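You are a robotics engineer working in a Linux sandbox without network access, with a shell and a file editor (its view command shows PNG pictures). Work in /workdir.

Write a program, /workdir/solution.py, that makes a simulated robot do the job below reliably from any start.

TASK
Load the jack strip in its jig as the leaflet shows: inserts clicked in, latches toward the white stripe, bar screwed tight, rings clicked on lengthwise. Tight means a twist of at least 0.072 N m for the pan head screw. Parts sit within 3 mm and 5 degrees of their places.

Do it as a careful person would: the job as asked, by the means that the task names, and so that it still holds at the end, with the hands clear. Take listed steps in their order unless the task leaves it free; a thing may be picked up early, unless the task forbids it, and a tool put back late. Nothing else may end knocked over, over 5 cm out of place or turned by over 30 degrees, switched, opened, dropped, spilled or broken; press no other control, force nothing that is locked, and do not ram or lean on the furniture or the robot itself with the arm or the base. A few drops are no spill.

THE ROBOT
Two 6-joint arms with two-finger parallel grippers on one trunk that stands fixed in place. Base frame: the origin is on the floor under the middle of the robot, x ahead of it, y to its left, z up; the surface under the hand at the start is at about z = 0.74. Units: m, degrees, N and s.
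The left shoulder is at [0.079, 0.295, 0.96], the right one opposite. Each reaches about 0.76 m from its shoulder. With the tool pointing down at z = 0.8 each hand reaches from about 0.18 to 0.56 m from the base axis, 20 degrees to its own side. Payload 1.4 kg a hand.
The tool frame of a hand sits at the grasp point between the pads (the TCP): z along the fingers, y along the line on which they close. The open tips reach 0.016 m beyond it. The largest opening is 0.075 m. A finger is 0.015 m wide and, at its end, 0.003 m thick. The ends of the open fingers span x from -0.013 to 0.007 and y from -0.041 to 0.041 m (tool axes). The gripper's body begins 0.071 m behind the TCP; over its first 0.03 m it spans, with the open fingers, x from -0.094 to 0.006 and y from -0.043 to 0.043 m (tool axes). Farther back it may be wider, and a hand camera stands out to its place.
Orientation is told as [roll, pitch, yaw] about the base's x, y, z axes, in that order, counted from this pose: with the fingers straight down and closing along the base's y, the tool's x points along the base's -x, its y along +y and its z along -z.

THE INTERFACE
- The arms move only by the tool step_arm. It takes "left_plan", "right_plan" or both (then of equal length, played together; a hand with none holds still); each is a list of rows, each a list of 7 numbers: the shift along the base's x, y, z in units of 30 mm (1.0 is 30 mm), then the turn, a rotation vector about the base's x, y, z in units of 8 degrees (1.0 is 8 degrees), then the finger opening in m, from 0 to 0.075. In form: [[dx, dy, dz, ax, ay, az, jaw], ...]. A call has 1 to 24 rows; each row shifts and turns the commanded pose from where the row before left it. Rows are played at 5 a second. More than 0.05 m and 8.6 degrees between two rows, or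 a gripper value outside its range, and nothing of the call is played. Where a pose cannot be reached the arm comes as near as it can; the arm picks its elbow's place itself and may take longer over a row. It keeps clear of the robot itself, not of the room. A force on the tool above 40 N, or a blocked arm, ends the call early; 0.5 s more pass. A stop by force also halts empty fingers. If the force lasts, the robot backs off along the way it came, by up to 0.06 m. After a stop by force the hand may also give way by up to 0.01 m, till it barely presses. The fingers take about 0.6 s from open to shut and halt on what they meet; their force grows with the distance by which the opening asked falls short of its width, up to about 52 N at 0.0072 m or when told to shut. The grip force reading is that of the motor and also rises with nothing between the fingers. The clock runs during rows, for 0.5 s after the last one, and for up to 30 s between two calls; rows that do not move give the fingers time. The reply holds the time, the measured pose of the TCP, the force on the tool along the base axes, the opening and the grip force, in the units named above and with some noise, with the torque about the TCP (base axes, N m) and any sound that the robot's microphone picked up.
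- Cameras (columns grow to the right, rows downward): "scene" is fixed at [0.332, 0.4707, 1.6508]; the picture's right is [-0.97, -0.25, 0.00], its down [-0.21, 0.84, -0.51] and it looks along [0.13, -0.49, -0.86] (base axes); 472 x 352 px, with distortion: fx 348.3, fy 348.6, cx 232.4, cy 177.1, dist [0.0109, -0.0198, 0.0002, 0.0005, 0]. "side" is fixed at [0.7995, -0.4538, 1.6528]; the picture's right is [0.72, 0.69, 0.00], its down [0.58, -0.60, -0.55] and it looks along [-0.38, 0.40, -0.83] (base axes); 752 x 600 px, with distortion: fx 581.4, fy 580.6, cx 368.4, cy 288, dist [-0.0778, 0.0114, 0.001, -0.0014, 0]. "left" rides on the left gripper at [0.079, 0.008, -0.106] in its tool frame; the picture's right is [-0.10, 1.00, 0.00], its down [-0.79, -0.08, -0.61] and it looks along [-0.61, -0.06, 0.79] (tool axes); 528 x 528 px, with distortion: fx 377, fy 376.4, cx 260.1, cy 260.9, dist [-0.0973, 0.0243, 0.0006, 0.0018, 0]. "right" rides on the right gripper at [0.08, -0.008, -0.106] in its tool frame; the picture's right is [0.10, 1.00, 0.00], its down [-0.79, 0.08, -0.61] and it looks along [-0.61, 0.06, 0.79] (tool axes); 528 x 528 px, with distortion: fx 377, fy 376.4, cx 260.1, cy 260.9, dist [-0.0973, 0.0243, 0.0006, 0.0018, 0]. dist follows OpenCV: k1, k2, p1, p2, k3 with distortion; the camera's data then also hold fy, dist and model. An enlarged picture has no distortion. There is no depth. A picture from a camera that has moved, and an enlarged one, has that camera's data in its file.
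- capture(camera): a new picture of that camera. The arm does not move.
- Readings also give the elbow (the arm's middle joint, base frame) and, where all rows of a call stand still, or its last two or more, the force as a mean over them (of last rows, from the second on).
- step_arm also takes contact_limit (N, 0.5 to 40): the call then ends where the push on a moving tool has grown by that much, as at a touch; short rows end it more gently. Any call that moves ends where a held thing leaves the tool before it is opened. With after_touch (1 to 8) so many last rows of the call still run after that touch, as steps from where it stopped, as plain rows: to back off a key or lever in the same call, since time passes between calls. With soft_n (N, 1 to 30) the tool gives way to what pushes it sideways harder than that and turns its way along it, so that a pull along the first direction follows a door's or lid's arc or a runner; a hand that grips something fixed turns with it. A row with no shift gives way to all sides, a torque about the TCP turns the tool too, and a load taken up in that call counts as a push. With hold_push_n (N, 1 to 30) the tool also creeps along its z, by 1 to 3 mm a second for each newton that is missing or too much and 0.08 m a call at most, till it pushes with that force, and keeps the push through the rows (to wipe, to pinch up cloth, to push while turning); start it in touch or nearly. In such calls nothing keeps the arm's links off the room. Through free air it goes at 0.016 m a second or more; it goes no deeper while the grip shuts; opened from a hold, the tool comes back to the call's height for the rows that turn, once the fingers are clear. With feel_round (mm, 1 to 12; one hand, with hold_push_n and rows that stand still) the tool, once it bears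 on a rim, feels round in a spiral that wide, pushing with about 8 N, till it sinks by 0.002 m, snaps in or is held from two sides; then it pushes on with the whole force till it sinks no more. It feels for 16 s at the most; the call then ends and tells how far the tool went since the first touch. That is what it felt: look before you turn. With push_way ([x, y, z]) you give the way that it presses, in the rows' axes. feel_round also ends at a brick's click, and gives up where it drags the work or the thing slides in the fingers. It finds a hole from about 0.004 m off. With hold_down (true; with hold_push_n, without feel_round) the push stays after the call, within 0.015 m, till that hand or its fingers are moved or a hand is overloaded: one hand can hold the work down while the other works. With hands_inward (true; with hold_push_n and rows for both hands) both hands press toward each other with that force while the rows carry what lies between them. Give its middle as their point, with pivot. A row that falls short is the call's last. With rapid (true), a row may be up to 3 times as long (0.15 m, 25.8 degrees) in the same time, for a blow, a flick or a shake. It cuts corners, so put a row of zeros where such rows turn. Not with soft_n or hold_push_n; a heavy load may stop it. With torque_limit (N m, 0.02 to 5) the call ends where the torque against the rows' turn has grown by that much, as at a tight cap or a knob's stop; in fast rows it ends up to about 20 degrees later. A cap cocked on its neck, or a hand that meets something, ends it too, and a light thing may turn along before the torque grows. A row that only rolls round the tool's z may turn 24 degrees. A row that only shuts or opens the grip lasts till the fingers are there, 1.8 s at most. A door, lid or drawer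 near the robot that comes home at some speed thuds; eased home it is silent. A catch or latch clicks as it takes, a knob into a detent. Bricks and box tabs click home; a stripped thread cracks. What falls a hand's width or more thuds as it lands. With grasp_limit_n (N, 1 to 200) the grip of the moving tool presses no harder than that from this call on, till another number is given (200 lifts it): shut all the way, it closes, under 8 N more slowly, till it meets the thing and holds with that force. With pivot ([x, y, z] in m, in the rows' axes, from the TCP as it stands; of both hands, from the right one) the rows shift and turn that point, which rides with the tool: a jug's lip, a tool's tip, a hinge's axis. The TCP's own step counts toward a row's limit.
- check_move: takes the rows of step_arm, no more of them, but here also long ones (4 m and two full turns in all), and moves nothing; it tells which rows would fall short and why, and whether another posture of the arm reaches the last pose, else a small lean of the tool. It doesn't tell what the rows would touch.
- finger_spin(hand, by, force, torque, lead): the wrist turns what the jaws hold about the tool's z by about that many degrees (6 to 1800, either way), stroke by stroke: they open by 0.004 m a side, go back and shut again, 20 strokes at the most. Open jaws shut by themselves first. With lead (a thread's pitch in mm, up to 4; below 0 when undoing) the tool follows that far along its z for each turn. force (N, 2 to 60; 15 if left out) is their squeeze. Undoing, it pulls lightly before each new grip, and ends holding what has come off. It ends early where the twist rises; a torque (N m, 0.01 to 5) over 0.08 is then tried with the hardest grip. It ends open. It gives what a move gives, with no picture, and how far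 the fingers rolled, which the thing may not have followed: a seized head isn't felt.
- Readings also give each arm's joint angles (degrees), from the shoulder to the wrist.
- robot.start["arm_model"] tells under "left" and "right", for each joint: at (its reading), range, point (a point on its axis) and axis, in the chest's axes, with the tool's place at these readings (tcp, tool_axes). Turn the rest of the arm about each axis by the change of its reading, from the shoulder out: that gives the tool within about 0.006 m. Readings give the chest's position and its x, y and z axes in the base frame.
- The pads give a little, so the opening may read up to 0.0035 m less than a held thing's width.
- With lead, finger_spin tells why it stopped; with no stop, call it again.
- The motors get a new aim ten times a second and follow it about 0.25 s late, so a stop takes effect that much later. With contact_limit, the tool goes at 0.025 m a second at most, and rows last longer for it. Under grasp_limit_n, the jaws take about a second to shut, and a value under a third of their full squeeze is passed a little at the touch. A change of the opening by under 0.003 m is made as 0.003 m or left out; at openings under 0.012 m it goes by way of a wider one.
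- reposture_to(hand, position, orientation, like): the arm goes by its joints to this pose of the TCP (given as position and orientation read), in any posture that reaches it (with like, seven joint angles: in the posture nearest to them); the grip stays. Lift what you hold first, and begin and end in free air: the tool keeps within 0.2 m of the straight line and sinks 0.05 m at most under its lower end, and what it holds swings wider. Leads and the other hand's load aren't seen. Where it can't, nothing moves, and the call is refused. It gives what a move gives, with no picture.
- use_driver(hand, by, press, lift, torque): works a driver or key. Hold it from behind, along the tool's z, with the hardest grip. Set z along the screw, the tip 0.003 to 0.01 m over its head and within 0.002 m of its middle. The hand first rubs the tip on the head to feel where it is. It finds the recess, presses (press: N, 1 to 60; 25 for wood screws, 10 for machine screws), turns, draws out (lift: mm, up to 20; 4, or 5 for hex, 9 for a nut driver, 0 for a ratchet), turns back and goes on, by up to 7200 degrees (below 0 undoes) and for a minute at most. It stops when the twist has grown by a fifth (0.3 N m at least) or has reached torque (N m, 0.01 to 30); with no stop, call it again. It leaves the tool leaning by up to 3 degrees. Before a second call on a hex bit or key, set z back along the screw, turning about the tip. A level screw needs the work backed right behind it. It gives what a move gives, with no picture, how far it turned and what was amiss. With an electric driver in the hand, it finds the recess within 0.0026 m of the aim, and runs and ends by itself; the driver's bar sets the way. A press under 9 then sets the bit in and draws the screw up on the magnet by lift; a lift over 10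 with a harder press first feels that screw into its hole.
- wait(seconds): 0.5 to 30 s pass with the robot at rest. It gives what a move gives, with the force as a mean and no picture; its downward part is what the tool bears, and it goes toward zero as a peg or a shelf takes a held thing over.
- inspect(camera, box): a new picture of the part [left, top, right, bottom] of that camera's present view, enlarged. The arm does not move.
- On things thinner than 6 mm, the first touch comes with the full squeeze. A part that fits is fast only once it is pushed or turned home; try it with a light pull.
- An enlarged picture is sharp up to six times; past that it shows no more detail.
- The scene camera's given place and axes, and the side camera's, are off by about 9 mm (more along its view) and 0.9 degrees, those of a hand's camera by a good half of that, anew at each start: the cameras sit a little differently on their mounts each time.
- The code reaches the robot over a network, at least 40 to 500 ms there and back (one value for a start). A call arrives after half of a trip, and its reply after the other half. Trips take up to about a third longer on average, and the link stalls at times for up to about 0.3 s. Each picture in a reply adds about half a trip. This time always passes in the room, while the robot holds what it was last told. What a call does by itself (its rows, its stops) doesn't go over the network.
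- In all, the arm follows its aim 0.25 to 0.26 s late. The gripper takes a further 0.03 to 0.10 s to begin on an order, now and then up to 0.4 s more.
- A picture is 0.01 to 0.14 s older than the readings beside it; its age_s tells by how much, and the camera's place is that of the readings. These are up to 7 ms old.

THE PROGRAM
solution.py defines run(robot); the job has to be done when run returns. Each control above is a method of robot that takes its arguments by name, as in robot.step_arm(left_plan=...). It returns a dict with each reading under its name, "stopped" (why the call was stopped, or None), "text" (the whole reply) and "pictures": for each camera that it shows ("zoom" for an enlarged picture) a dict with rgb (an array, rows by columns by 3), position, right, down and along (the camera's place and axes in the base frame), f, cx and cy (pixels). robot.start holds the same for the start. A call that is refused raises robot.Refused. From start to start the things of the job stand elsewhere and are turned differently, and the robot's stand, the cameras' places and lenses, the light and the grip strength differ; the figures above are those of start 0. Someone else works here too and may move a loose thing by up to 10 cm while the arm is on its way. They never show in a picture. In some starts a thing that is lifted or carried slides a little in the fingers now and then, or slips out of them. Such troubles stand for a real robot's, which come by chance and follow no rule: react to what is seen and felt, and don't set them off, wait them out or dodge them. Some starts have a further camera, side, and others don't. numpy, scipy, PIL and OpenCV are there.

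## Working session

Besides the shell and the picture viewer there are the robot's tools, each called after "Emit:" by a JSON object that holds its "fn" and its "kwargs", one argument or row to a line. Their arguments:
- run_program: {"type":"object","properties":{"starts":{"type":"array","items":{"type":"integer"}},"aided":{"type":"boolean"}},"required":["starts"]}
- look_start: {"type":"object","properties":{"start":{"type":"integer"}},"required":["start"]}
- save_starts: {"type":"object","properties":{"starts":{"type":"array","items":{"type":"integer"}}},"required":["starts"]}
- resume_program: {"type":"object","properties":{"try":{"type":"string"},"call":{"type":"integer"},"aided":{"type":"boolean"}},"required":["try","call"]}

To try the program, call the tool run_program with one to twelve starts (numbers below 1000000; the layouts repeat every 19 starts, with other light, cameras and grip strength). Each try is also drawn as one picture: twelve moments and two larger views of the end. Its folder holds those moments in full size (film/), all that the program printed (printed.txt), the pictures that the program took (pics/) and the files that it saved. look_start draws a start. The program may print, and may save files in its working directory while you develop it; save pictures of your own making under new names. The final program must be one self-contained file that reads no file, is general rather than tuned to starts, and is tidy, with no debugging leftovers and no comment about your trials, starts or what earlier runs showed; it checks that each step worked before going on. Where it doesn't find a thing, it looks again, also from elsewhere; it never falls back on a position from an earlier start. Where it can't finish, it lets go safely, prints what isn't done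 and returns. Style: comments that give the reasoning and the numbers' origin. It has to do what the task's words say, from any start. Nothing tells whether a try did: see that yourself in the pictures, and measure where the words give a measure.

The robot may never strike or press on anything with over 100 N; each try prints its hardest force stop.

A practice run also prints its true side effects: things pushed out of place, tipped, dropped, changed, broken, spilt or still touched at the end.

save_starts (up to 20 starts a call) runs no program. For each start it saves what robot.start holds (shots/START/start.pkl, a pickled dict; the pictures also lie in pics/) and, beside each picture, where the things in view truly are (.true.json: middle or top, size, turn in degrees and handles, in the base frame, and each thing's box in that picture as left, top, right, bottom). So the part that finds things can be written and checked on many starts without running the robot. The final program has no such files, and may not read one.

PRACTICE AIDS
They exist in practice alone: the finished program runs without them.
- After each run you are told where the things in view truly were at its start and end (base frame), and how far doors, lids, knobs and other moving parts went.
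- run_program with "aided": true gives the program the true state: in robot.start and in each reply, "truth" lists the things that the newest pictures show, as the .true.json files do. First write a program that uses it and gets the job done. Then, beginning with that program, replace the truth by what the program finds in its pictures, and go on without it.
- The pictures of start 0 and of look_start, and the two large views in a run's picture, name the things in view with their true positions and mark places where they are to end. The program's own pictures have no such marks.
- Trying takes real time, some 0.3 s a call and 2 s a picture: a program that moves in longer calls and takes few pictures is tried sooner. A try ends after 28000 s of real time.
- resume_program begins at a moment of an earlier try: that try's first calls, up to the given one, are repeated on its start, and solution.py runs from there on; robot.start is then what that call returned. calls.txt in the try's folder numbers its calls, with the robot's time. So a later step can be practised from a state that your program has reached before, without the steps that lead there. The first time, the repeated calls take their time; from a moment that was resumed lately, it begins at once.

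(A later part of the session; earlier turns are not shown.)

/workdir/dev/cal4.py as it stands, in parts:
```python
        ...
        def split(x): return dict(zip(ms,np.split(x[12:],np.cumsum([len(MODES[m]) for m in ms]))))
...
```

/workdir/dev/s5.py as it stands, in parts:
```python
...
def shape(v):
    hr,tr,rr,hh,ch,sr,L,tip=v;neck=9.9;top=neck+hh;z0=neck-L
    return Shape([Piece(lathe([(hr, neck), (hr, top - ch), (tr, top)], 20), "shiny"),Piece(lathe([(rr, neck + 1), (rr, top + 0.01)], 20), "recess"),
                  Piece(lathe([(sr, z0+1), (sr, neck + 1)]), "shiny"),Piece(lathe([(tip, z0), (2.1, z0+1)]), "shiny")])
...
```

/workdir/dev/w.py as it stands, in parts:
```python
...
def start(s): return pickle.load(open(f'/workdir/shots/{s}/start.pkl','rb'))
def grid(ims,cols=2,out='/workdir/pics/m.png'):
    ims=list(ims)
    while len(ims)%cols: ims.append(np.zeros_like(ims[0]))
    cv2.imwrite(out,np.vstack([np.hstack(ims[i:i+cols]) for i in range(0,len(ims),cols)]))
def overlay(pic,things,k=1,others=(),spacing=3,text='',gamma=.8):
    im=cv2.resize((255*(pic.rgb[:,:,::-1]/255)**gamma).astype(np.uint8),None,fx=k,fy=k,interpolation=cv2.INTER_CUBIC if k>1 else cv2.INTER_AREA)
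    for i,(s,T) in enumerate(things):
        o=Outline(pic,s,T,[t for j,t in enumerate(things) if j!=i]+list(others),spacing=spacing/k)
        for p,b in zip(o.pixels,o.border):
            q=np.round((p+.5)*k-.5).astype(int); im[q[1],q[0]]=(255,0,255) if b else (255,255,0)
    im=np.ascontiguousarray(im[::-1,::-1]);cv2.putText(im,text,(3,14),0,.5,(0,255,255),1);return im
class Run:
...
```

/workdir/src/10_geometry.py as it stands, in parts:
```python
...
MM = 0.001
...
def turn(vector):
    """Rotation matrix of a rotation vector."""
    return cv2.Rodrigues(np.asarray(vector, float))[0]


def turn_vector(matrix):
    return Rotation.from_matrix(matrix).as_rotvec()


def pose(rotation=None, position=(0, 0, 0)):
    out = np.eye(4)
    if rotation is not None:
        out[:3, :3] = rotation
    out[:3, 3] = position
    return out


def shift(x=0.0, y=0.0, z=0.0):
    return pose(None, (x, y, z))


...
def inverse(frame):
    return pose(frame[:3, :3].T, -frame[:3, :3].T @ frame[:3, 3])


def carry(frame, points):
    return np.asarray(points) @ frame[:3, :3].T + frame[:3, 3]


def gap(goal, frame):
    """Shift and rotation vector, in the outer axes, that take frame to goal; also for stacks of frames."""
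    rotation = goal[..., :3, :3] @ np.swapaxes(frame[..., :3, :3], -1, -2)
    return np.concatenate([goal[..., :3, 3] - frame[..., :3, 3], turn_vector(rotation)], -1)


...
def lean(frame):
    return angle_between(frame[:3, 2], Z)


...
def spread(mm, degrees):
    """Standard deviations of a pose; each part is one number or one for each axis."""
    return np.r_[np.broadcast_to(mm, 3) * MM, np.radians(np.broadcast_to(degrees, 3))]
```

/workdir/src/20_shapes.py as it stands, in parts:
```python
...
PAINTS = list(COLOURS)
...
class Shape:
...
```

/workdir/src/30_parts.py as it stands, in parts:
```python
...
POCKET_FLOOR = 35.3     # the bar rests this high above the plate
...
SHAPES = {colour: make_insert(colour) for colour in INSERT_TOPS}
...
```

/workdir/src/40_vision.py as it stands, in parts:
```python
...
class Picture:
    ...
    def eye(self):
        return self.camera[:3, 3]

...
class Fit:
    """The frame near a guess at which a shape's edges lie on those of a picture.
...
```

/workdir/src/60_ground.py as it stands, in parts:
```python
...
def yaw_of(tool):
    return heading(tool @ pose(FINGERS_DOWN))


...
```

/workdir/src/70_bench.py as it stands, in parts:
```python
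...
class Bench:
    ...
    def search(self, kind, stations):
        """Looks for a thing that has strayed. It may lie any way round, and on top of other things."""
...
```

```bash
cd /workdir/dev; sed -n 1,132p ../src/20_shapes.py | grep -nE "^class|^def|    def |self\.[a-z_]+.* = " | head -40; cat > ev.py <<'E'
from w import *
import re
# collects (picture, calibrated camera, held fit in camera frame, truth) for things held over the strip
NAMES={'ring':'orange','bar':'cable support','screw':'pan'}
def cases(name,kinds):
    R=Run(name);cum=np.eye(4);fits=iter(R.fits);out=[];true={};last=None
    for l in R.D['lines']:
        if ' travel ' in l: cum=np.eye(4);last=None
        if not re.search(r' fit \w+ p\d+',l): continue
        f=next(fits)
        if f['tag']=='tie':
            last=(f,cum.copy())
            if f['score']>.35: cum=cum@f['frame']
        if f['tag']=='held' and f['kind'] in kinds and last and R.D['pics'][f['pic']]['call']==R.D['pics'][last[0]['pic']]['call']:
            c=R.D['pics'][f['pic']]['call'];T=R.D['calls'][c-1][2].get('truth') or []
            mid=carry(f['frame'],SHAPES[f['kind']].middle)
            cand=[np.array(t['centre']) for t in T if t['name'].startswith(NAMES.get(f['kind'],f['kind']))]
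            ref=[np.array(t['centre']) for t in T if t['name'].startswith('cable support' if f['kind']=='ring' else 'jack strip')]
            if not cand or not ref: continue
            t=min(cand,key=lambda p:np.linalg.norm(p-[.505,0,.768]-mid))-np.r_[ref[0][:2],.768]
            out.append((c,last[0],last[1],f,mid,t))
    return R,out
E
cat > t6.py <<'E'
from ev import *
S=SHAPES['strip'];wood=[p for p in S.pieces if PAINTS[p.paint] in('wood','unknown')]
import inspect as I
src=I.getsource(make_strip) if False else None
print([a for a in dir(S) if not a.startswith('__')])
R,C=cases('019_start35',['ring'])
for c,tie,cum,f,mid,t in C[:12]: print(c,(mid-t)*1e3,(gap(cum@tie['frame'],np.eye(4))*U))
E
python3 t6.py
```

```text
17:class Piece:
20:    def __init__(self, points, paint, edges=True):
23:        self.paint = PAINTS.index(paint)
24:        self.points = points[hull.vertices]
25:        self.planes = np.unique(hull.equations.round(7), axis=0)
26:        self.middle = (points.min(0) + points.max(0)) / 2
27:        self.radius = np.linalg.norm(points - self.middle, axis=1).max()
29:        self.edges = [points[np.delete(triangle, corner)]
35:    def cast(self, origin, rays):
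44:class Lettering:
47:    def __init__(self, mask, corner, step):
48:        self.paint = PAINTS.index("white")
49:        self.mask, self.corner, self.step = mask, np.array(corner) * MM, step * MM
50:        self.height = 0.2 * MM   # the print is on a thin label
51:        self.edges = []
56:        self.points = np.vstack(self.edges)
57:        self.middle = self.points.mean(0)
58:        self.radius = np.linalg.norm(self.points - self.middle, axis=1).max()
60:    def cast(self, origin, rays):
68:class Shape:
69:    def __init__(self, pieces):
70:        self.pieces = pieces
71:        self.edges = np.array([edge for piece in pieces for edge in piece.edges])
72:        self.points = np.vstack([piece.points for piece in pieces])
73:        self.middles = np.array([piece.middle for piece in pieces])
74:        self.radii = np.array([piece.radius for piece in pieces])
75:        self.middle = (self.points.min(0) + self.points.max(0)) / 2
76:        self.size = np.ptp(self.points, axis=0).max()
77:        self.paint = PAINTS[pieces[0].paint]   # the colour by which it is found
79:    def cloud(self, spacing):
83:    def cast(self, origin, rays):
100:def block(xs, ys, zs, bevel=0.0):
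107:def prism(outline, zs):
111:def lathe(profile, sides=16, at=(0, 0), phase=0.0):
117:def pierced(xs, ys, at, profile, paint, sides=16, phase=0.0):
['cast', 'cloud', 'edges', 'middle', 'middles', 'paint', 'pieces', 'points', 'radii', 'size']
1354 [-0.3  -1.78  0.36] [0.12 3.72 0.33 0.21 0.51 0.45]
1356 [ 0.04 -1.25  0.43] [0.1  3.67 0.37 0.23 0.53 0.5 ]
1358 [ 0.01 -0.46 -0.61] [-0.1   3.92  0.46  0.32  0.61  0.43]
1378 [ 2.14 -0.63 -0.78] [-1.3   2.16  0.21  0.24 -0.95  0.24]
1380 [ 1.99 -0.79  0.13] [-0.8   2.    0.6   0.25 -1.31  0.23]
1382 [ 2.26 -0.76 -0.47] [-0.93  2.12  0.67  0.25 -1.41  0.26]
1384 [ 2.84 -0.51 -0.53] [-1.08  2.32 -0.05  0.23 -1.43  0.26]
1386 [ 2.71 -0.05 -0.46] [-1.01  2.36  0.47  0.25 -1.45  0.27]
1403 [ 1.32 -0.37 -1.06] [ 0.39 -0.3  -0.57  0.19 -0.85 -0.06]
1405 [ 2.29 -0.28 -0.28] [ 0.01  0.32 -0.27  0.24 -1.11  0.  ]
1407 [ 1.6  -0.53 -0.82] [-0.06  0.99  0.63  0.28 -1.29  0.08]
1409 [ 2.08 -0.27 -0.9 ] [-0.49  1.82  0.63  0.3  -1.34  0.12]
```

```bash
cd /workdir/dev; cat > t6.py <<'E'
from ev import *
from multiprocessing import Pool
S=SHAPES['strip'];isw=lambda p:PAINTS[p.paint] in('wood','unknown')
JIG=Shape([p for p in S.pieces if isw(p)]);PL=Shape([p for p in S.pieces if not isw(p)])
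BARF=shift(z=POCKET_FLOOR*MM)
kinds=sys.argv[1].split(',')
def tie(pic,shape,loose,others,start):
    return max((Fit(pic,shape,np.eye(4),loose,others,(10,4,3),start=start@shift(y=y*MM)) for y in (0,)),key=lambda f:f.score)
def work(name):
    R,C=cases(name,kinds);out=[]
    for c,t0,cum,f,mid,t in C[::max(1,len(C)//8)]:
        pic=R.pic(t0['pic']);pic.camera=cum@pic.camera;pic.blinds=[(s,cum@F) for s,F in pic.blinds]
        others=[(SHAPES[a],b) for a,b in t0['others']]
        tot=cum@t0['frame'];others=[(s,tot@F) for s,F in others];m=carry(tot,mid)
        row=[mid-t];flat=pose(turn(turn_vector(tot[:3,:3])*Z),tot[:3,3]);rolls=[gap(tot,np.eye(4))[3:]]
        for shape,loose,more in((S,spread(3,.4),[]),(S,spread(3,(.1,.1,.4)),[]),(PL,spread(3,.4),[(JIG,tot)]),(PL,spread(3,(.1,.1,.4)),[(JIG,tot)])):
            q=tie(pic,shape,loose,others+more,flat);row.append(carry(inverse(q.frame),m)-t);rolls.append(gap(q.frame,np.eye(4))[3:])
        if f['kind']=='ring':
            oth=[(s,F) for s,F in others if s is not SHAPES['bar']]+[(S,q.frame)]
            b=Fit(pic,SHAPES['bar'],q.frame@BARF,spread((1.5,1.5,.3),.1),oth,(16,8,4));row.append(carry(BARF@inverse(b.frame),m)-t)
            b=Fit(pic,SHAPES['bar'],q.frame@BARF,spread((1.5,1.5,1.5),.1),oth,(16,8,4));row.append(carry(BARF@inverse(b.frame),m)-t)
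        out.append((np.array(row)*1e3,np.degrees(rolls)))
    return out
with Pool(2) as P: res=P.map(work,['019_start%d'%s for s in range(35,47) if s!=41])
E_=np.array([r[0] for o in res for r in o]);Rr=np.array([r[1] for o in res for r in o]);print(len(E_))
for k,n in enumerate(['logged','all .4','all .1','plate .4','plate .1','+bar','+bar z'][:E_.shape[1]]):
    print('%9s'%n,'mean',E_[:,k].mean(0),'rms',np.sqrt((E_[:,k]**2).mean(0)),'max',abs(E_[:,k]).max(0),'rot rms',np.sqrt((Rr[:,k]**2).mean(0)) if k<5 else '')
E
timeout 280 python3 t6.py ring; timeout 280 python3 t6.py bar
```

```text
104
   logged mean [-0.51  0.05 -0.31] rms [1.45 0.92 0.62] max [2.9  2.54 1.54] rot rms [0.26 0.95 0.27]
   all .4 mean [-0.41  0.04 -0.37] rms [1.19 0.93 0.64] max [2.39 2.62 1.52] rot rms [0.23 0.73 0.27]
   all .1 mean [-0.17 -0.08 -0.64] rms [0.59 0.98 0.85] max [1.5  3.09 1.68] rot rms [0.07 0.16 0.31]
 plate .4 mean [-0.03 -0.37 -0.12] rms [0.46 1.05 0.58] max [1.13 3.1  1.69] rot rms [0.21 0.11 0.24]
 plate .1 mean [-0.12 -0.54 -0.24] rms [0.49 1.18 0.6 ] max [1.18 3.58 1.45] rot rms [0.03 0.02 0.27]
     +bar mean [-0.01 -0.19 -0.31] rms [0.42 1.88 0.6 ] max [1.02 4.48 1.48] rot rms 
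   +bar z mean [-0.02  0.05 -0.46] rms [0.43 1.61 0.71] max [1.03 3.9  1.83] rot rms 
96
   logged mean [ 0.54 -0.69 -0.2 ] rms [1.   2.87 0.7 ] max [ 2.21 11.52  2.11] rot rms [0.18 0.75 0.15]
   all .4 mean [ 0.33 -0.69 -0.15] rms [0.72 2.52 0.68] max [ 1.57 10.69  2.04] rot rms [0.13 0.44 0.14]
   all .1 mean [ 0.06 -0.72 -0.11] rms [0.42 2.48 0.67] max [ 1.19 10.49  2.12] rot rms [0.02 0.05 0.13]
 plate .4 mean [ 0.31 -1.06  0.16] rms [1.66 2.99 1.61] max [15.66 11.88  8.82] rot rms [0.05 0.04 0.13]
 plate .1 mean [ 0.29 -1.08  0.19] rms [1.66 3.   1.61] max [15.66 11.9   8.74] rot rms [0.   0.   0.13]
```

```bash
cd /workdir/dev; cat > t7.py <<'E'
from ev import *
from multiprocessing import Pool
S=SHAPES['strip'];isw=lambda p:PAINTS[p.paint] in('wood','unknown')
JIG=Shape([p for p in S.pieces if isw(p)]);PL=Shape([p for p in S.pieces if not isw(p)])
kinds=sys.argv[1].split(',')
def work(name):
    R,C=cases(name,kinds);out=[]
    for c,t0,cum,f,mid,t in C[::max(1,len(C)//8)]:
        pic=R.pic(t0['pic']);pic.camera=cum@pic.camera;pic.blinds=[(s,cum@F) for s,F in pic.blinds]
        tot=cum@t0['frame'];flat=pose(turn(turn_vector(tot[:3,:3])*Z),tot[:3,3])
        others=[(SHAPES[a],flat@b) for a,b in t0['others']]+[(JIG,flat)];m=carry(tot,mid)
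        qs=[Fit(pic,PL,np.eye(4),spread(3,(.4,.15,.4)),others,(10,4,3),start=flat@shift(y=y*MM)) for y in (0,-7.5,-5,-2.5,2.5,5,7.5)]
        q=max(qs,key=lambda q:q.score)
        out.append((name[-2:],c,t0['pic'],(mid-t)*1e3,(carry(inverse(q.frame),m)-t)*1e3,qs[0].score,q.score,q.count,gap(q.frame,np.eye(4))*U,f['at'],round(yaw_of(pic.tool)),round(180-lean(pic.tool))))
    return out
with Pool(2) as P: res=sum(P.map(work,['019_start%d'%s for s in range(35,47) if s!=41]),[])
E_=np.array([r[4] for r in res]);print('mean',E_.mean(0),'rms',np.sqrt((E_**2).mean(0)),'max',abs(E_).max(0))
for r in res:
    if abs(r[4]).max()>float(sys.argv[2]): print(*r[:3],r[3].round(1),r[4].round(1),'%.2f %.2f'%r[5:7],r[7],r[8].round(1),*r[9:])
E
timeout 280 python3 t7.py ring 1.6 | sed -E 's/ +/ /g'; timeout 280 python3 t7.py bar 2.2 | sed -E 's/ +/ /g'
```

```text
mean [-0.1 -0.36 -0.11] rms [0.49 1.04 0.58] max [1.14 3.07 1.7 ]
35 1354 483 [-0.3 -1.8 0.4] [ 0.5 -2.3 0.7] 0.68 0.68 578 [-0.2 4.2 0. 0.2 0. 0.2] [16.99 1.42 33.74] 91 36
37 1596 650 [-0.3 -0.3 0.5] [-0.8 -1.9 0.7] 0.62 0.62 542 [ 0.9 2.9 0.7 0.3 -0.1 0.4] [18.69 1.03 31.86] 91 41
39 1943 688 [ 0.6 2.3 -1.1] [-0.2 2. -1. ] 0.64 0.64 497 [-0.7 4.1 1.3 0.2 -0. 0.5] [14.16 2.11 36.28] 92 35
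39 1949 694 [ 0.5 2. -1.1] [-0.2 1.7 -0.9] 0.66 0.66 662 [ 0.1 3.5 1.3 0.2 -0. 0.3] [14.28 2.06 36.2 ] 92 34
40 1327 483 [-1. -1.7 0.2] [-0.4 -2.5 0.6] 0.65 0.65 575 [ 0.5 2.8 -0.1 0.1 -0. 0.2] [16.94 0.55 32.84] 91 35
42 1615 588 [ 0.5 -1.5 0.6] [ 0.3 -2. 0.8] 0.62 0.62 451 [-1. 3.7 -1.3 0.4 -0. 0.3] [17.89 3.14 32.11] 94 40
42 1621 594 [ 0.4 -2.5 0.8] [ 0.1 -3.1 0.9] 0.61 0.61 444 [ 1.4 1.4 0.4 0.5 -0. 0.1] [18.68 2.86 30.88] 95 43
42 1653 614 [-0. -2. 0.4] [ 0.5 -2.9 0.9] 0.62 0.62 556 [ 1.7 2.1 1. 0.3 -0.1 -0. ] [18.95 2.68 30.78] 95 43
42 1659 620 [-0.7 -1.2 0.1] [-0. -2. 0.7] 0.61 0.61 522 [ 0.7 3.2 -0. 0.2 -0. 0.1] [18.31 2.34 31.98] 94 42
44 1484 529 [ 0.5 -1.3 0.7] [ 0.9 -1.8 0.9] 0.63 0.63 476 [ 0.3 3.6 -0.4 0.5 -0.1 0.3] [19.22 2.19 32.42] 94 41
44 1512 542 [ 0.7 -1.8 1.5] [-0.3 -1.7 1.7] 0.72 0.72 454 [-0.9 2.4 -0.4 0.2 0. 0.3] [12.39 2.04 35.96] 92 26
46 1237 423 [-0.5 -1.9 0.1] [-0.4 -2.5 0.6] 0.65 0.65 674 [ 0.6 3.5 -0.2 0.1 -0. 0.3] [15.61 1.37 33.35] 91 31
46 1271 451 [-0.2 -1.3 0.3] [ 0.1 -2. 0.8] 0.65 0.65 591 [-0.2 4.4 -0.3 0.1 -0. 0.3] [15.64 1.1 33.37] 91 32
46 1277 457 [-0.6 -1.3 0.1] [-0.4 -2. 0.7] 0.64 0.65 559 [-0.1 4.5 -0.7 0.1 -0. 0.4] [15.77 1.13 33.22] 91 32
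46 1284 463 [-0.2 -1.2 0.2] [ 0.1 -1.9 0.7] 0.64 0.65 622 [-0.3 4.4 -0.5 0.1 -0. 0.4] [15.62 1.19 33.39] 91 32
mean [ 0.31 -0.82 -0. ] rms [1.66 2.68 1.82] max [15.59 12.16 9.24]
36 458 255 [-0.4 0.1 -0.5] [-0.5 -2.8 0.3] 0.68 0.68 277 [-0.2 0. 0.1 0. -0. -0.2] [ 3.48 0.02 17.44] -91 19
36 464 261 [-0.7 0.7 0.4] [-0.6 -2.8 0.9] 0.65 0.65 288 [-0.2 0.1 0.2 -0.1 -0. -0.1] [ 3.92 0.01 16.81] -91 18
37 696 433 [0.5 0.2 1.4] [ 0.1 -1.3 2.9] 0.74 0.74 226 [-1.1 -0. -0.4 0. 0. -0.4] [ 4.36 0.34 16.59] -91 25
37 702 439 [0.3 2.1 1.3] [ 0.9 -2.2 -7.7] 0.63 0.63 391 [-1.8 0.1 10.6 -0. 0. -0.2] [ 4.39 0.44 16.47] -92 26
37 726 459 [0.5 3. 0.4] [ 0.6 0.6 -4. ] 0.67 0.67 369 [-0.3 -0.1 5.7 0. 0. -0.1] [ 4.5 0.18 16.55] -92 28
37 732 465 [1.1 2.1 1. ] [ 1.2 0.5 -3.5] 0.69 0.69 359 [-0. -0.1 5.3 0.2 0. 0.1] [ 4.29 0.34 16.82] -91 28
37 768 497 [ 0.8 -0.9 -0.6] [ 0.5 -4.5 -2.9] 0.67 0.67 371 [-1.1 -0.5 4.4 -0. 0. -0.1] [ 3.11 0.37 18.76] -91 27
38 575 323 [ 1.1 -0.8 0.2] [ 0.3 -2.7 2. ] 0.75 0.75 208 [-1.4 0.4 -1.6 0. 0. -0.2] [ 3.25 -0.03 19.1 ] -90 25
38 579 327 [ 1.4 -0.7 -0.9] [ 0.3 -3.2 -0.1] 0.72 0.72 224 [-1.2 0.2 0.7 0. -0. -0.2] [ 2.73 -0.06 19.86] -89 25
38 660 370 [ 2. 2. -2.1] [ 0.9 1.3 -2.3] 0.69 0.69 221 [-0.4 1.2 1.9 0.1 -0. -0.1] [ 0.75 -0.23 20.6 ] 89 24
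38 668 378 [ 1.2 2.5 -1.9] [ 0.1 2.8 -2.3] 0.72 0.72 228 [-1.3 1. 2.2 0.1 -0. 0.1] [ 0.94 -0.23 20.3 ] 89 24
38 736 412 [ 1.5 -1.7 -0.4] [ 0.2 -3.7 0.4] 0.73 0.73 219 [-0.8 0. 0.5 0. -0. -0.2] [ 1.27 -0.05 18.29] -90 24
38 740 416 [ 1.7 -1.2 -0.3] [ 0.5 -3. -0. ] 0.70 0.70 279 [-1. 0. 0.4 -0. 0. -0.2] [ 1.56 -0.07 17.8 ] -90 24
39 936 534 [-0.8 -0.6 -0.8] [-0.2 0.2 -2.3] 0.68 0.68 246 [ 1.4 -0.6 3. -0. 0. -0.1] [ 1.98 -0. 17.91] 90 19
40 564 314 [ 0.5 -2.5 0.1] [ 0.6 -2.6 -1.8] 0.46 0.46 323 [ 2.3 -0.5 4.6 0.2 -0. -0.2] [ 3.12 0.27 20.91] -90 14
40 566 316 [-0. -2.9 -0.1] [-0.2 -4. 0.1] 0.48 0.48 322 [ 4.1 -1.1 3. 0.2 -0. -0.2] [ 2.84 0.26 21.3 ] -90 14
40 568 318 [-0.4 -3.8 -0.2] [-0.5 -8.5 1. ] 0.51 0.52 335 [ 5.9 1.8 1.4 0. -0. -0.3] [ 2.14 0.14 22.36] -90 15
40 570 320 [-0.4 -8.7 -0.7] [ -0.2 -12.2 -6.1] 0.37 0.37 325 [12.4 0.9 14.7 0. -0. -0.2] [ 2.51 0.09 21.97] -91 14
40 572 322 [ 0.9 -5.8 0.8] [ 0.6 -5.6 1.9] 0.57 0.57 197 [10. -0. 3.7 0. -0. -0.1] [ 2.99 0.24 21.16] -90 13
40 574 324 [-0.4 -8.8 -0.5] [15.6 -9.4 9.2] 0.04 0.04 8 [-0.8 0.7 -1. 0. -0. -0. ] [ 2.79 0.13 21.59] -91 13
40 577 326 [ 0.1 -10.6 0.4] [ 0.3 -4.5 -1.7] 0.63 0.63 189 [ 9. -0.9 5.5 -0. -0. -0.1] [ 3.07 0.1 20.41] -90 13
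40 579 328 [ 0.5 -9.8 1.2] [ 0.4 -5.2 2.2] 0.58 0.58 261 [ 8.3 0.1 2.6 -0. -0. -0.2] [ 3.61 0.15 19.54] -90 13
40 581 330 [ -0.1 -11.5 -0.1] [-0. -5. 0.1] 0.49 0.50 300 [ 8.4 -2.8 3.5 -0.3 -0. -0.2] [ 1.8 0.03 22.07] -90 12
40 585 334 [-0.9 -5.8 0.8] [-0.7 2.2 1.3] 0.51 0.61 289 [ 7. -8.5 2.4 0. -0. -0.2] [ 2.93 0.12 20.52] -91 13
42 703 395 [ 0.4 -2. 0.4] [-0.2 -2.4 1. ] 0.68 0.68 290 [-0.5 2.6 0.5 0. -0. -0.1] [ 2.49 -0.02 17.88] 90 24
42 715 407 [ 1. -2.2 0.9] [ 0.3 -2.5 1.5] 0.67 0.67 313 [-0.9 3.2 0.8 0.1 -0. 0. ] [ 2.46 -0.03 17.39] 90 24
42 767 438 [ 0.4 -2.5 0.7] [ 0. -2.9 1.3] 0.67 0.67 273 [ 0.4 1.1 0.5 0.1 -0. -0. ] [ 3.99 -0.03 17.68] 90 24
44 668 375 [-0. 1.8 0. ] [0.2 2.3 0.5] 0.65 0.65 271 [ 0.4 -2.7 0.7 -0. -0. -0.2] [ 2.9 0.31 19.28] -90 20
46 536 299 [ 1. -1.7 -0.4] [ 0.8 -2.3 0.7] 0.68 0.69 271 [ 0.7 2.3 -0.8 -0. -0. 0. ] [ 3.48 -0.03 17.35] 90 20
```

```bash
cd /workdir/dev; cat > dm.py <<'E'
from w import *
# dm.py run cols scale start:pic[:tag] ...
ims=[];k=float(sys.argv[3]);RR={}
for a in sys.argv[4:]:
    s,n,tag=(a+':').split(':')[:3];n=int(n);R=RR.get(s) or RR.setdefault(s,Run(sys.argv[1]+'_start'+s));F=[f for f in R.fits if f['pic']==n and f['tag']!='latch' and (not tag or f['tag']==tag)]
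    ims.append(overlay(R.pic(n,not F or F[0]['kind']!='fingers'),[(SHAPES[f['kind']],f['frame']) for f in F[-1:]],k,[(SHAPES[a],b) for f in F[-1:] for a,b in f['others']],spacing=4,text='%s p%d '%(s,n)+' '.join('%s %.2f'%(f['tag'],f['score']) for f in F)))
grid(ims,int(sys.argv[2]))
E
python3 dm.py 019 3 0.9 40:320:tie 36:255:tie 42:395:tie 42:595:held 39:689:held 46:424:held
```

```text
(no output)
```

View /workdir/pics/m.png

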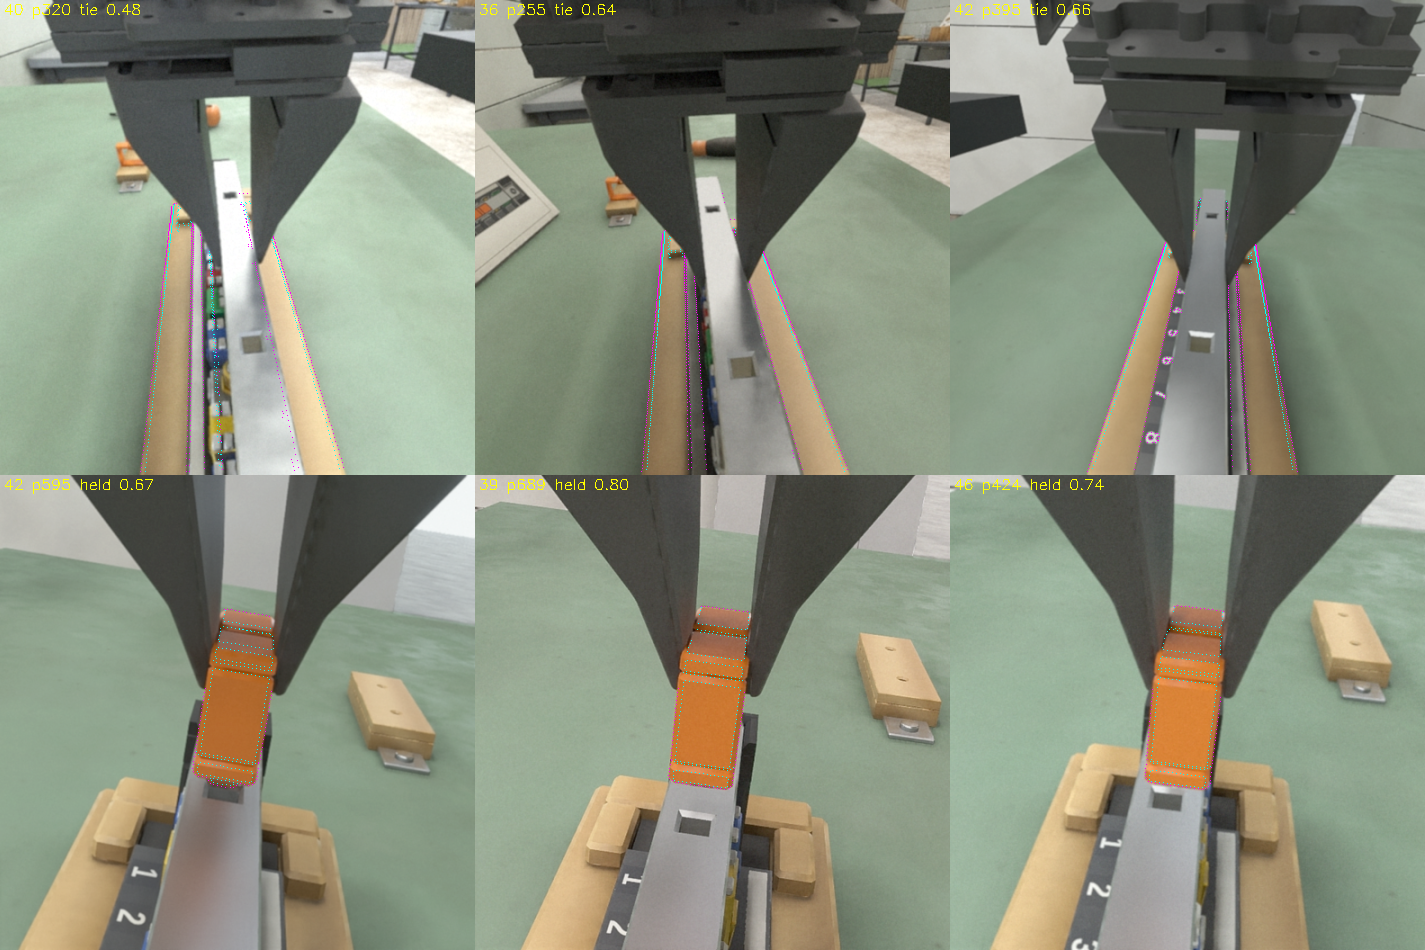

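```bash
cd /workdir/dev
cat > t6.py <<'E'
from ev import *
from multiprocessing import Pool
S=SHAPES['strip'];isw=lambda p:PAINTS[p.paint] in('wood','unknown')
JIG=Shape([p for p in S.pieces if isw(p)]);PL=Shape([p for p in S.pieces if not isw(p)])
kinds=sys.argv[1].split(',')
def work(name):
    R,C=cases(name,kinds);out=[]
    for c,t0,cum,f,mid,t in C[::max(1,len(C)//8)]:
        pic=R.pic(t0['pic']);pic.camera=cum@pic.camera;pic.blinds=[(s,cum@F) for s,F in pic.blinds]
        tot=cum@t0['frame'];m=carry(tot,mid);flat=pose(turn(turn_vector(tot[:3,:3])*Z),tot[:3,3]);others=[(SHAPES[a],flat@b) for a,b in t0['others']]
        row=[mid-t]
        for shape,more in((S,[]),(PL,[(JIG,flat)])):
            q=Fit(pic,shape,np.eye(4),spread(3,(.3,.02,.3)),others+more,(10,4),start=flat);row.append(carry(inverse(q.frame),m)-t)
        out.append(np.array(row)*1e3)
    return out
with Pool(2) as P: E_=np.array(sum(P.map(work,['019_start%d'%s for s in range(35,47) if s not in (39,41)]),[]))
for k,n in enumerate(['logged','all','plate']):
    print('%7s'%n,len(E_),'mean',E_[:,k].mean(0),'rms',np.sqrt((E_[:,k]**2).mean(0)),'max',abs(E_[:,k]).max(0))
E
for k in ring screw blue,red,yellow green,white; do echo $k; timeout 140 python3 t6.py $k; done
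```

```text
ring
 logged 95 mean [-0.6  -0.06 -0.28] rms [1.51 0.86 0.6 ] max [2.9  2.54 1.54]
    all 95 mean [-0.14 -0.04 -0.61] rms [0.51 0.9  0.96] max [1.28 2.63 2.21]
  plate 95 mean [-0.13 -0.54 -0.11] rms [0.51 1.07 0.57] max [1.2  3.19 1.65]
screw
blue,red,yellow
 logged 94 mean [ 0.85 -0.19  0.42] rms [1.01 1.04 0.73] max [1.93 6.53 2.4 ]
    all 94 mean [ 0.77 -0.22  0.46] rms [0.88 1.13 0.78] max [1.89 6.71 2.38]
  plate 94 mean [ 0.77 -0.25  0.48] rms [0.87 1.16 0.8 ] max [1.79 6.55 2.3 ]
green,white
 logged 112 mean [ 0.83 -0.23  1.02] rms [1.44 1.04 1.47] max [ 9.49  6.13 10.14]
    all 112 mean [ 0.76 -0.23  1.07] rms [1.22 0.98 1.49] max [9.92 4.62 9.16]
  plate 112 mean [ 0.77 -0.41  1.1 ] rms [1.31 1.27 1.31] max [11.11  8.73  2.39]Traceback (most recent call last):
  File "/workdir/dev/t6.py", line 18, in <module>
    print('%7s'%n,len(E_),'mean',E_[:,k].mean(0),'rms',np.sqrt((E_[:,k]**2).mean(0)),'max',abs(E_[:,k]).max(0))
                                 ~~^^^^^
IndexError: too many indices for array: array is 1-dimensional, but 2 were indexed
```

```bash
cd /workdir; sed -n 110,305p src/70_bench.py | grep -v "#DEV"
```

```text
            # Turning the hand far both ways tells the wrist's errors from the camera's.
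            for yaw, along, distance in ((-90, 0.02, 0.22), (-40, 0.0, 0.3), (30, 0.09, 0.22), (100, 0.06, 0.24)):
                point = along * arm.outward * Y
                if self.vantage(arm, point, distance, yaw * arm.outward):
                    self.sight_strip(arm, arm.look(point, 0.24), [np.eye(4)])
            if len(arm.sightings) < 3:
                raise Trouble(f"the {arm.side} camera can't make out the strip")

    def find_fingers(self, arm):
        """The fingers show how the camera sits on the hand. They stand out best against bare table."""
        for x, y in ((0.3, 0.5), (0.3, 0.1), (0.45, 0.55)):
            self.travel(arm, arm.stand @ shift(x, y * arm.outward, 0.88) @ facing(0, 10), jaw=WIDE_OPEN)
            picture, tool = arm.look(arm.tool[:3, 3], 0.16, past_fingers=False), arm.tool
            guesses = [shift(*depth * MM * unit(tool[:3, 3] - picture.eye)) @ tool for depth in (-12, -6, 0, 6, 12)]
            fit = best_fit(picture, SHAPES["fingers"], guesses, 60, spread(6, 0.4))
            if fit.score > GOOD:
                return arm.learn_fingers(picture, fit)
        raise Trouble(f"the {arm.side} camera can't make out its fingers")

    def find_strip(self, arm):
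        """The jig is the one big wooden thing on the bench."""
        for x, y in ((0.5, 0.0), (0.38, 0.0), (0.6, 0.0), (0.5, 0.2), (0.5, -0.1)):
            if not self.vantage(arm, carry(arm.stand, (x, y * arm.outward, TABLE_IN_BASE)), 0.38, 0):
                continue
            picture = arm.look()
            self.table_colour[arm] = np.median(picture.rgb[~silhouette(picture, picture.blinds, 10)], axis=0)
            wood = paint_masks(picture, self.table_colour[arm])["wood"]
            for middle, length, _, bearing in blobs(picture, wood, -15 * MM):
                guesses = [shift(*middle[:2]) @ spin(Z, bearing + side) for side in (90, -90)]
                if length > 200 and self.sight_strip(arm, arm.look(middle, 0.32), guesses):
                    return
        raise Trouble("the strip is nowhere to be seen")

    def sight_strip(self, arm, picture, guesses):
        shape, loose = self.strip.shape, spread(20, 5)
        fit = best_fit(picture, shape, guesses, 40, loose)
        # A fit that is off by one port or by half a turn still looks fair, so those rivals get their chance.
        rivals = [fit.frame @ spin(Z, yaw) @ shift(y=ports * PITCH * MM)
                  for yaw in ((0,) if arm.sightings else (0, 180)) for ports in (-1, 0, 1)]
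        fit = max((Fit(picture, shape, rival, loose, reaches=(12, 6, 3)) for rival in rivals), key=lambda fit: fit.score)
        if fit.score > 0.5:
            arm.learn_strip(picture, fit)
        return fit.score > 0.5

    # --- finding things

    def missing(self, kind):
        if kind in HOLDERS:
            return self.missing(HOLDERS[kind][0]) and all(thing.kind != kind for thing in self.things)
        return sum(thing.kind == kind for thing in self.things) < COUNTS[kind]

    def sweep(self):
        """Takes each camera over its half of the bench, from the front and from the sides. Yields the arm."""
        stations = [(x, 0.24, 0) for x in (0.32, 0.47, 0.62)] + [(0.47, 0.06, 90), (0.5, 0.4, 90), (0.5, 0.24, -90)]
        swing = next(self.swings)
        for arm in sorted(self.arms, key=lambda arm: arm is not self.busy):
            for x, y, yaw in stations:
                point = carry(arm.stand, (x, y * arm.outward, TABLE_IN_BASE))
                if self.vantage(arm, point, 0.36, (yaw + swing) * arm.outward):
                    yield arm

    def circle(self, point):
        """Takes the nearer camera round a point. Yields the arm."""
        arm = self.arms[int(point[1] < 0)]
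        for yaw in (0, 105, -75):
            if self.vantage(arm, point * (1, 1, 0), 0.28, yaw * arm.outward):
                yield arm

    def survey(self):
        """Finds anew all that is not on the strip, and maps what else stands about."""
        self.things = [thing for thing in self.things if self.strip in (thing, thing.base)]
        views = []
        for arm in self.sweep():
            picture = arm.look()
            for kind in ("blue", "red", "green", "yellow", *HOLDERS, "bar", "white"):   # the plainest colours first
                for patch in self.patches(arm, picture, kind, PAINTS):
                    if self.missing(kind):
                        self.identify(arm, arm.look(patch[0], SHAPES[kind].size + 0.07), kind, patch, False)
            views.append((picture, paint_masks(picture, self.table_colour[arm])["table"]))
        self.map_clutter(views)

    def search(self, kind, stations):
        """Looks for a thing that has strayed. It may lie any way round, and on top of other things."""
        shape = SHAPES[kind]
        alike = (shape.paint, "unknown", *ALIKE.get(shape.paint, ()))
        for arm in stations:
            for middle, _, _ in self.patches(arm, arm.look(), kind, alike)[:4]:
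                self.vantage(arm, middle, 0.18 + shape.size / 2, yaw_of(arm.tool))
                picture = arm.look(middle, shape.size + 0.09)
                for patch in self.patches(arm, picture, kind, alike)[:2]:
                    if self.identify(arm, picture, kind, patch, True):
                        return True
        return False

    def patches(self, arm, picture, kind, paints):
        """The blobs of a kind's colour that these paints on known things don't account for, the likeliest first."""
        shape, found = SHAPES[kind], []
        margin = int(picture.span(picture.places(picture.size / 2, TABLE), 2 * MM)) + 2
        known = silhouette(picture, self.things + picture.blinds, margin, paints)
        fresh = paint_masks(picture, self.table_colour[arm])[shape.paint] & ~known
        # A small thing may be seen end-on or across its diagonal; of a long one, an end may be hidden.
        shortest, longest = np.multiply((0.4, 1.9) if shape.size < 0.05 else (0.5, 1.2), shape.size / MM)
        for middle, length, width, bearing in blobs(picture, fresh, TABLE + 10 * MM):
            ahead = carry(inverse(arm.stand), middle)[0]
            if shortest < length < longest and np.linalg.norm(middle - picture.eye) < 0.47 and 0.2 < ahead < 0.76:
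                found.append((-width, (middle, length, bearing)))
        return [patch for _, patch in sorted(found, key=lambda pair: pair[0])]

    def identify(self, arm, picture, kind, patch, fallen):
        """Tries a kind's shape on a patch: in its usual pose, then in the others, and if fallen, in any at all."""
        (middle, length, bearing), shape = patch, SHAPES[kind]
        rests, ground = resting(kind), Ground(self.things if fallen else [])
        yaws, middles = range(0, 360, 15), [middle]
        if shape.size > 0.05:   # a long patch tells the bearing, but may be cut short at either end
            spare = (shape.pieces[0].radius if kind in HOLDERS else shape.size / 2) - length / 2 * MM
            yaws, middles = [bearing + 90], [middle + carry(spin(Z, bearing), side * spare * X) for side in (-1, 0, 1)]
        families = [[spin(Z, yaw) @ rest for rest in some for yaw in yaws] for some in (rests[:1], rests[1:]) if some]
        if fallen and shape.size < 0.05:
            families.append([pose(matrix) for matrix in Rotation.random(900, random_state=0).as_matrix()])
        choices = []
        for rank, turns in enumerate(families):
            guesses = [guess for point in middles for guess in dropped(ground, shape, turns, picture.eye, point)]
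            loose = at_rest(5, 15, rank == 2)
            fit = best_fit(picture, shape, guesses, picture.span(middle, 12 * MM), loose, self.things, 3 + 3 * rank)
            choices.append((fit.score - 0.05 * rank, rank, fit))   # the more poses are tried, the luckier the best
            # Steel stands out so little that the bar never fits clearly.
            if fit.score > (GOOD if kind == "bar" else CLEAR) or (fit.score < GOOD and not fallen):
                break
        _, rank, fit = max(choices, key=lambda choice: choice[0])
        thing = self.adopt(arm, picture, kind, fit, GOOD + 0.03 * rank)
        if thing:
            thing.askew = rank == 2
        if thing and kind in HOLDERS:
            self.read_holder(arm, picture, thing)
        return thing

    def read_holder(self, arm, picture, holder):
        """A holder has two holes, 50 mm apart. The two kinds look alike but for what stands in them."""
        kind, depth = HOLDERS[holder.kind]
        for guess in (holder.frame @ shift(0, y * MM, -depth * MM) for y in (-25, 25)):
            fit = best_fit(picture, SHAPES[kind], [guess, guess @ spin(Z, 90)], picture.span(guess[:3, 3], 4 * MM),
                           at_rest(1, 10), self.things)
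            thing = self.missing(kind) and self.adopt(arm, picture, kind, fit, GOOD)
            if thing:
                thing.base = holder
        if self.things[-1] is holder:
            self.things.pop()

    def adopt(self, arm, picture, kind, fit, least):
        """Adds a thing to those known if it fits the picture well enough in shape and in colour."""
        thing = Thing(kind, fit.frame)
        pixels = np.argwhere(silhouette(picture, [thing], 0))[::7]
        rays = picture.rays(pixels[:, ::-1])
        own, rest = (cast_all(things, picture.eye, rays)[0] for things in ([thing], self.things + picture.blinds))
        painted = paint_masks(picture, self.table_colour[arm])[thing.shape.paint][tuple(pixels[own < rest].T)].sum()
        twice = any(np.linalg.norm(other.middle - thing.middle) < 0.45 * thing.shape.size
                    for other in self.things if other.kind == kind)
        if fit.score > least and painted > 0.3 * len(pixels) and not twice:
            self.things.append(thing)
            self.check_latch(picture, thing)
            return thing

    def check_latch(self, picture, thing):
        """An insert's two ends differ only by the latch and two cut corners: weigh those edges."""
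        if thing.kind not in INSERT_TOPS:
            return
        totals = []
        for frame in (thing.frame, thing.frame @ spin(Z, 180)):
            outline = Outline(picture, thing.shape, frame, self.others(thing), spacing=3)
            offsets, evidence = outline.profiles(picture, 4)
            support = (evidence * np.exp(-0.5 * (offsets / 1.5) ** 2)).max(1)
            totals.append((support - np.where(outline.border, 0.25, 0.08)).sum() / len(support) * 100)
        thing.sure += totals[0] - totals[1]
        if thing.sure < 0:
            thing.frame, thing.sure = thing.frame @ spin(Z, 180), -thing.sure

    def map_clutter(self, views):
        """A spot is free if, from anywhere, the table or a known thing shows behind a point 12 mm above it."""
        cells = np.moveaxis(np.indices(Ground.CELLS), 0, -1)[::2, ::2] * MM + Ground.CORNER
        points = np.dstack([cells, np.full(cells.shape[:2], TABLE + 12 * MM)])
        free = np.zeros(cells.shape[:2], bool)
        for picture, table in views:
            clear = (table | silhouette(picture, self.things, 5)) & ~silhouette(picture, picture.blinds, 5)
            pixels = picture.pixels(points)
            inside = picture.holds(pixels)
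            free[inside] |= clear[tuple(pixels[inside].round().astype(int).T[::-1])]
        clutter = cv2.morphologyEx((~free).astype(np.uint8), cv2.MORPH_OPEN, np.ones((3, 3)))
        self.clutter = np.kron(clutter, np.ones((2, 2))) > 0
```

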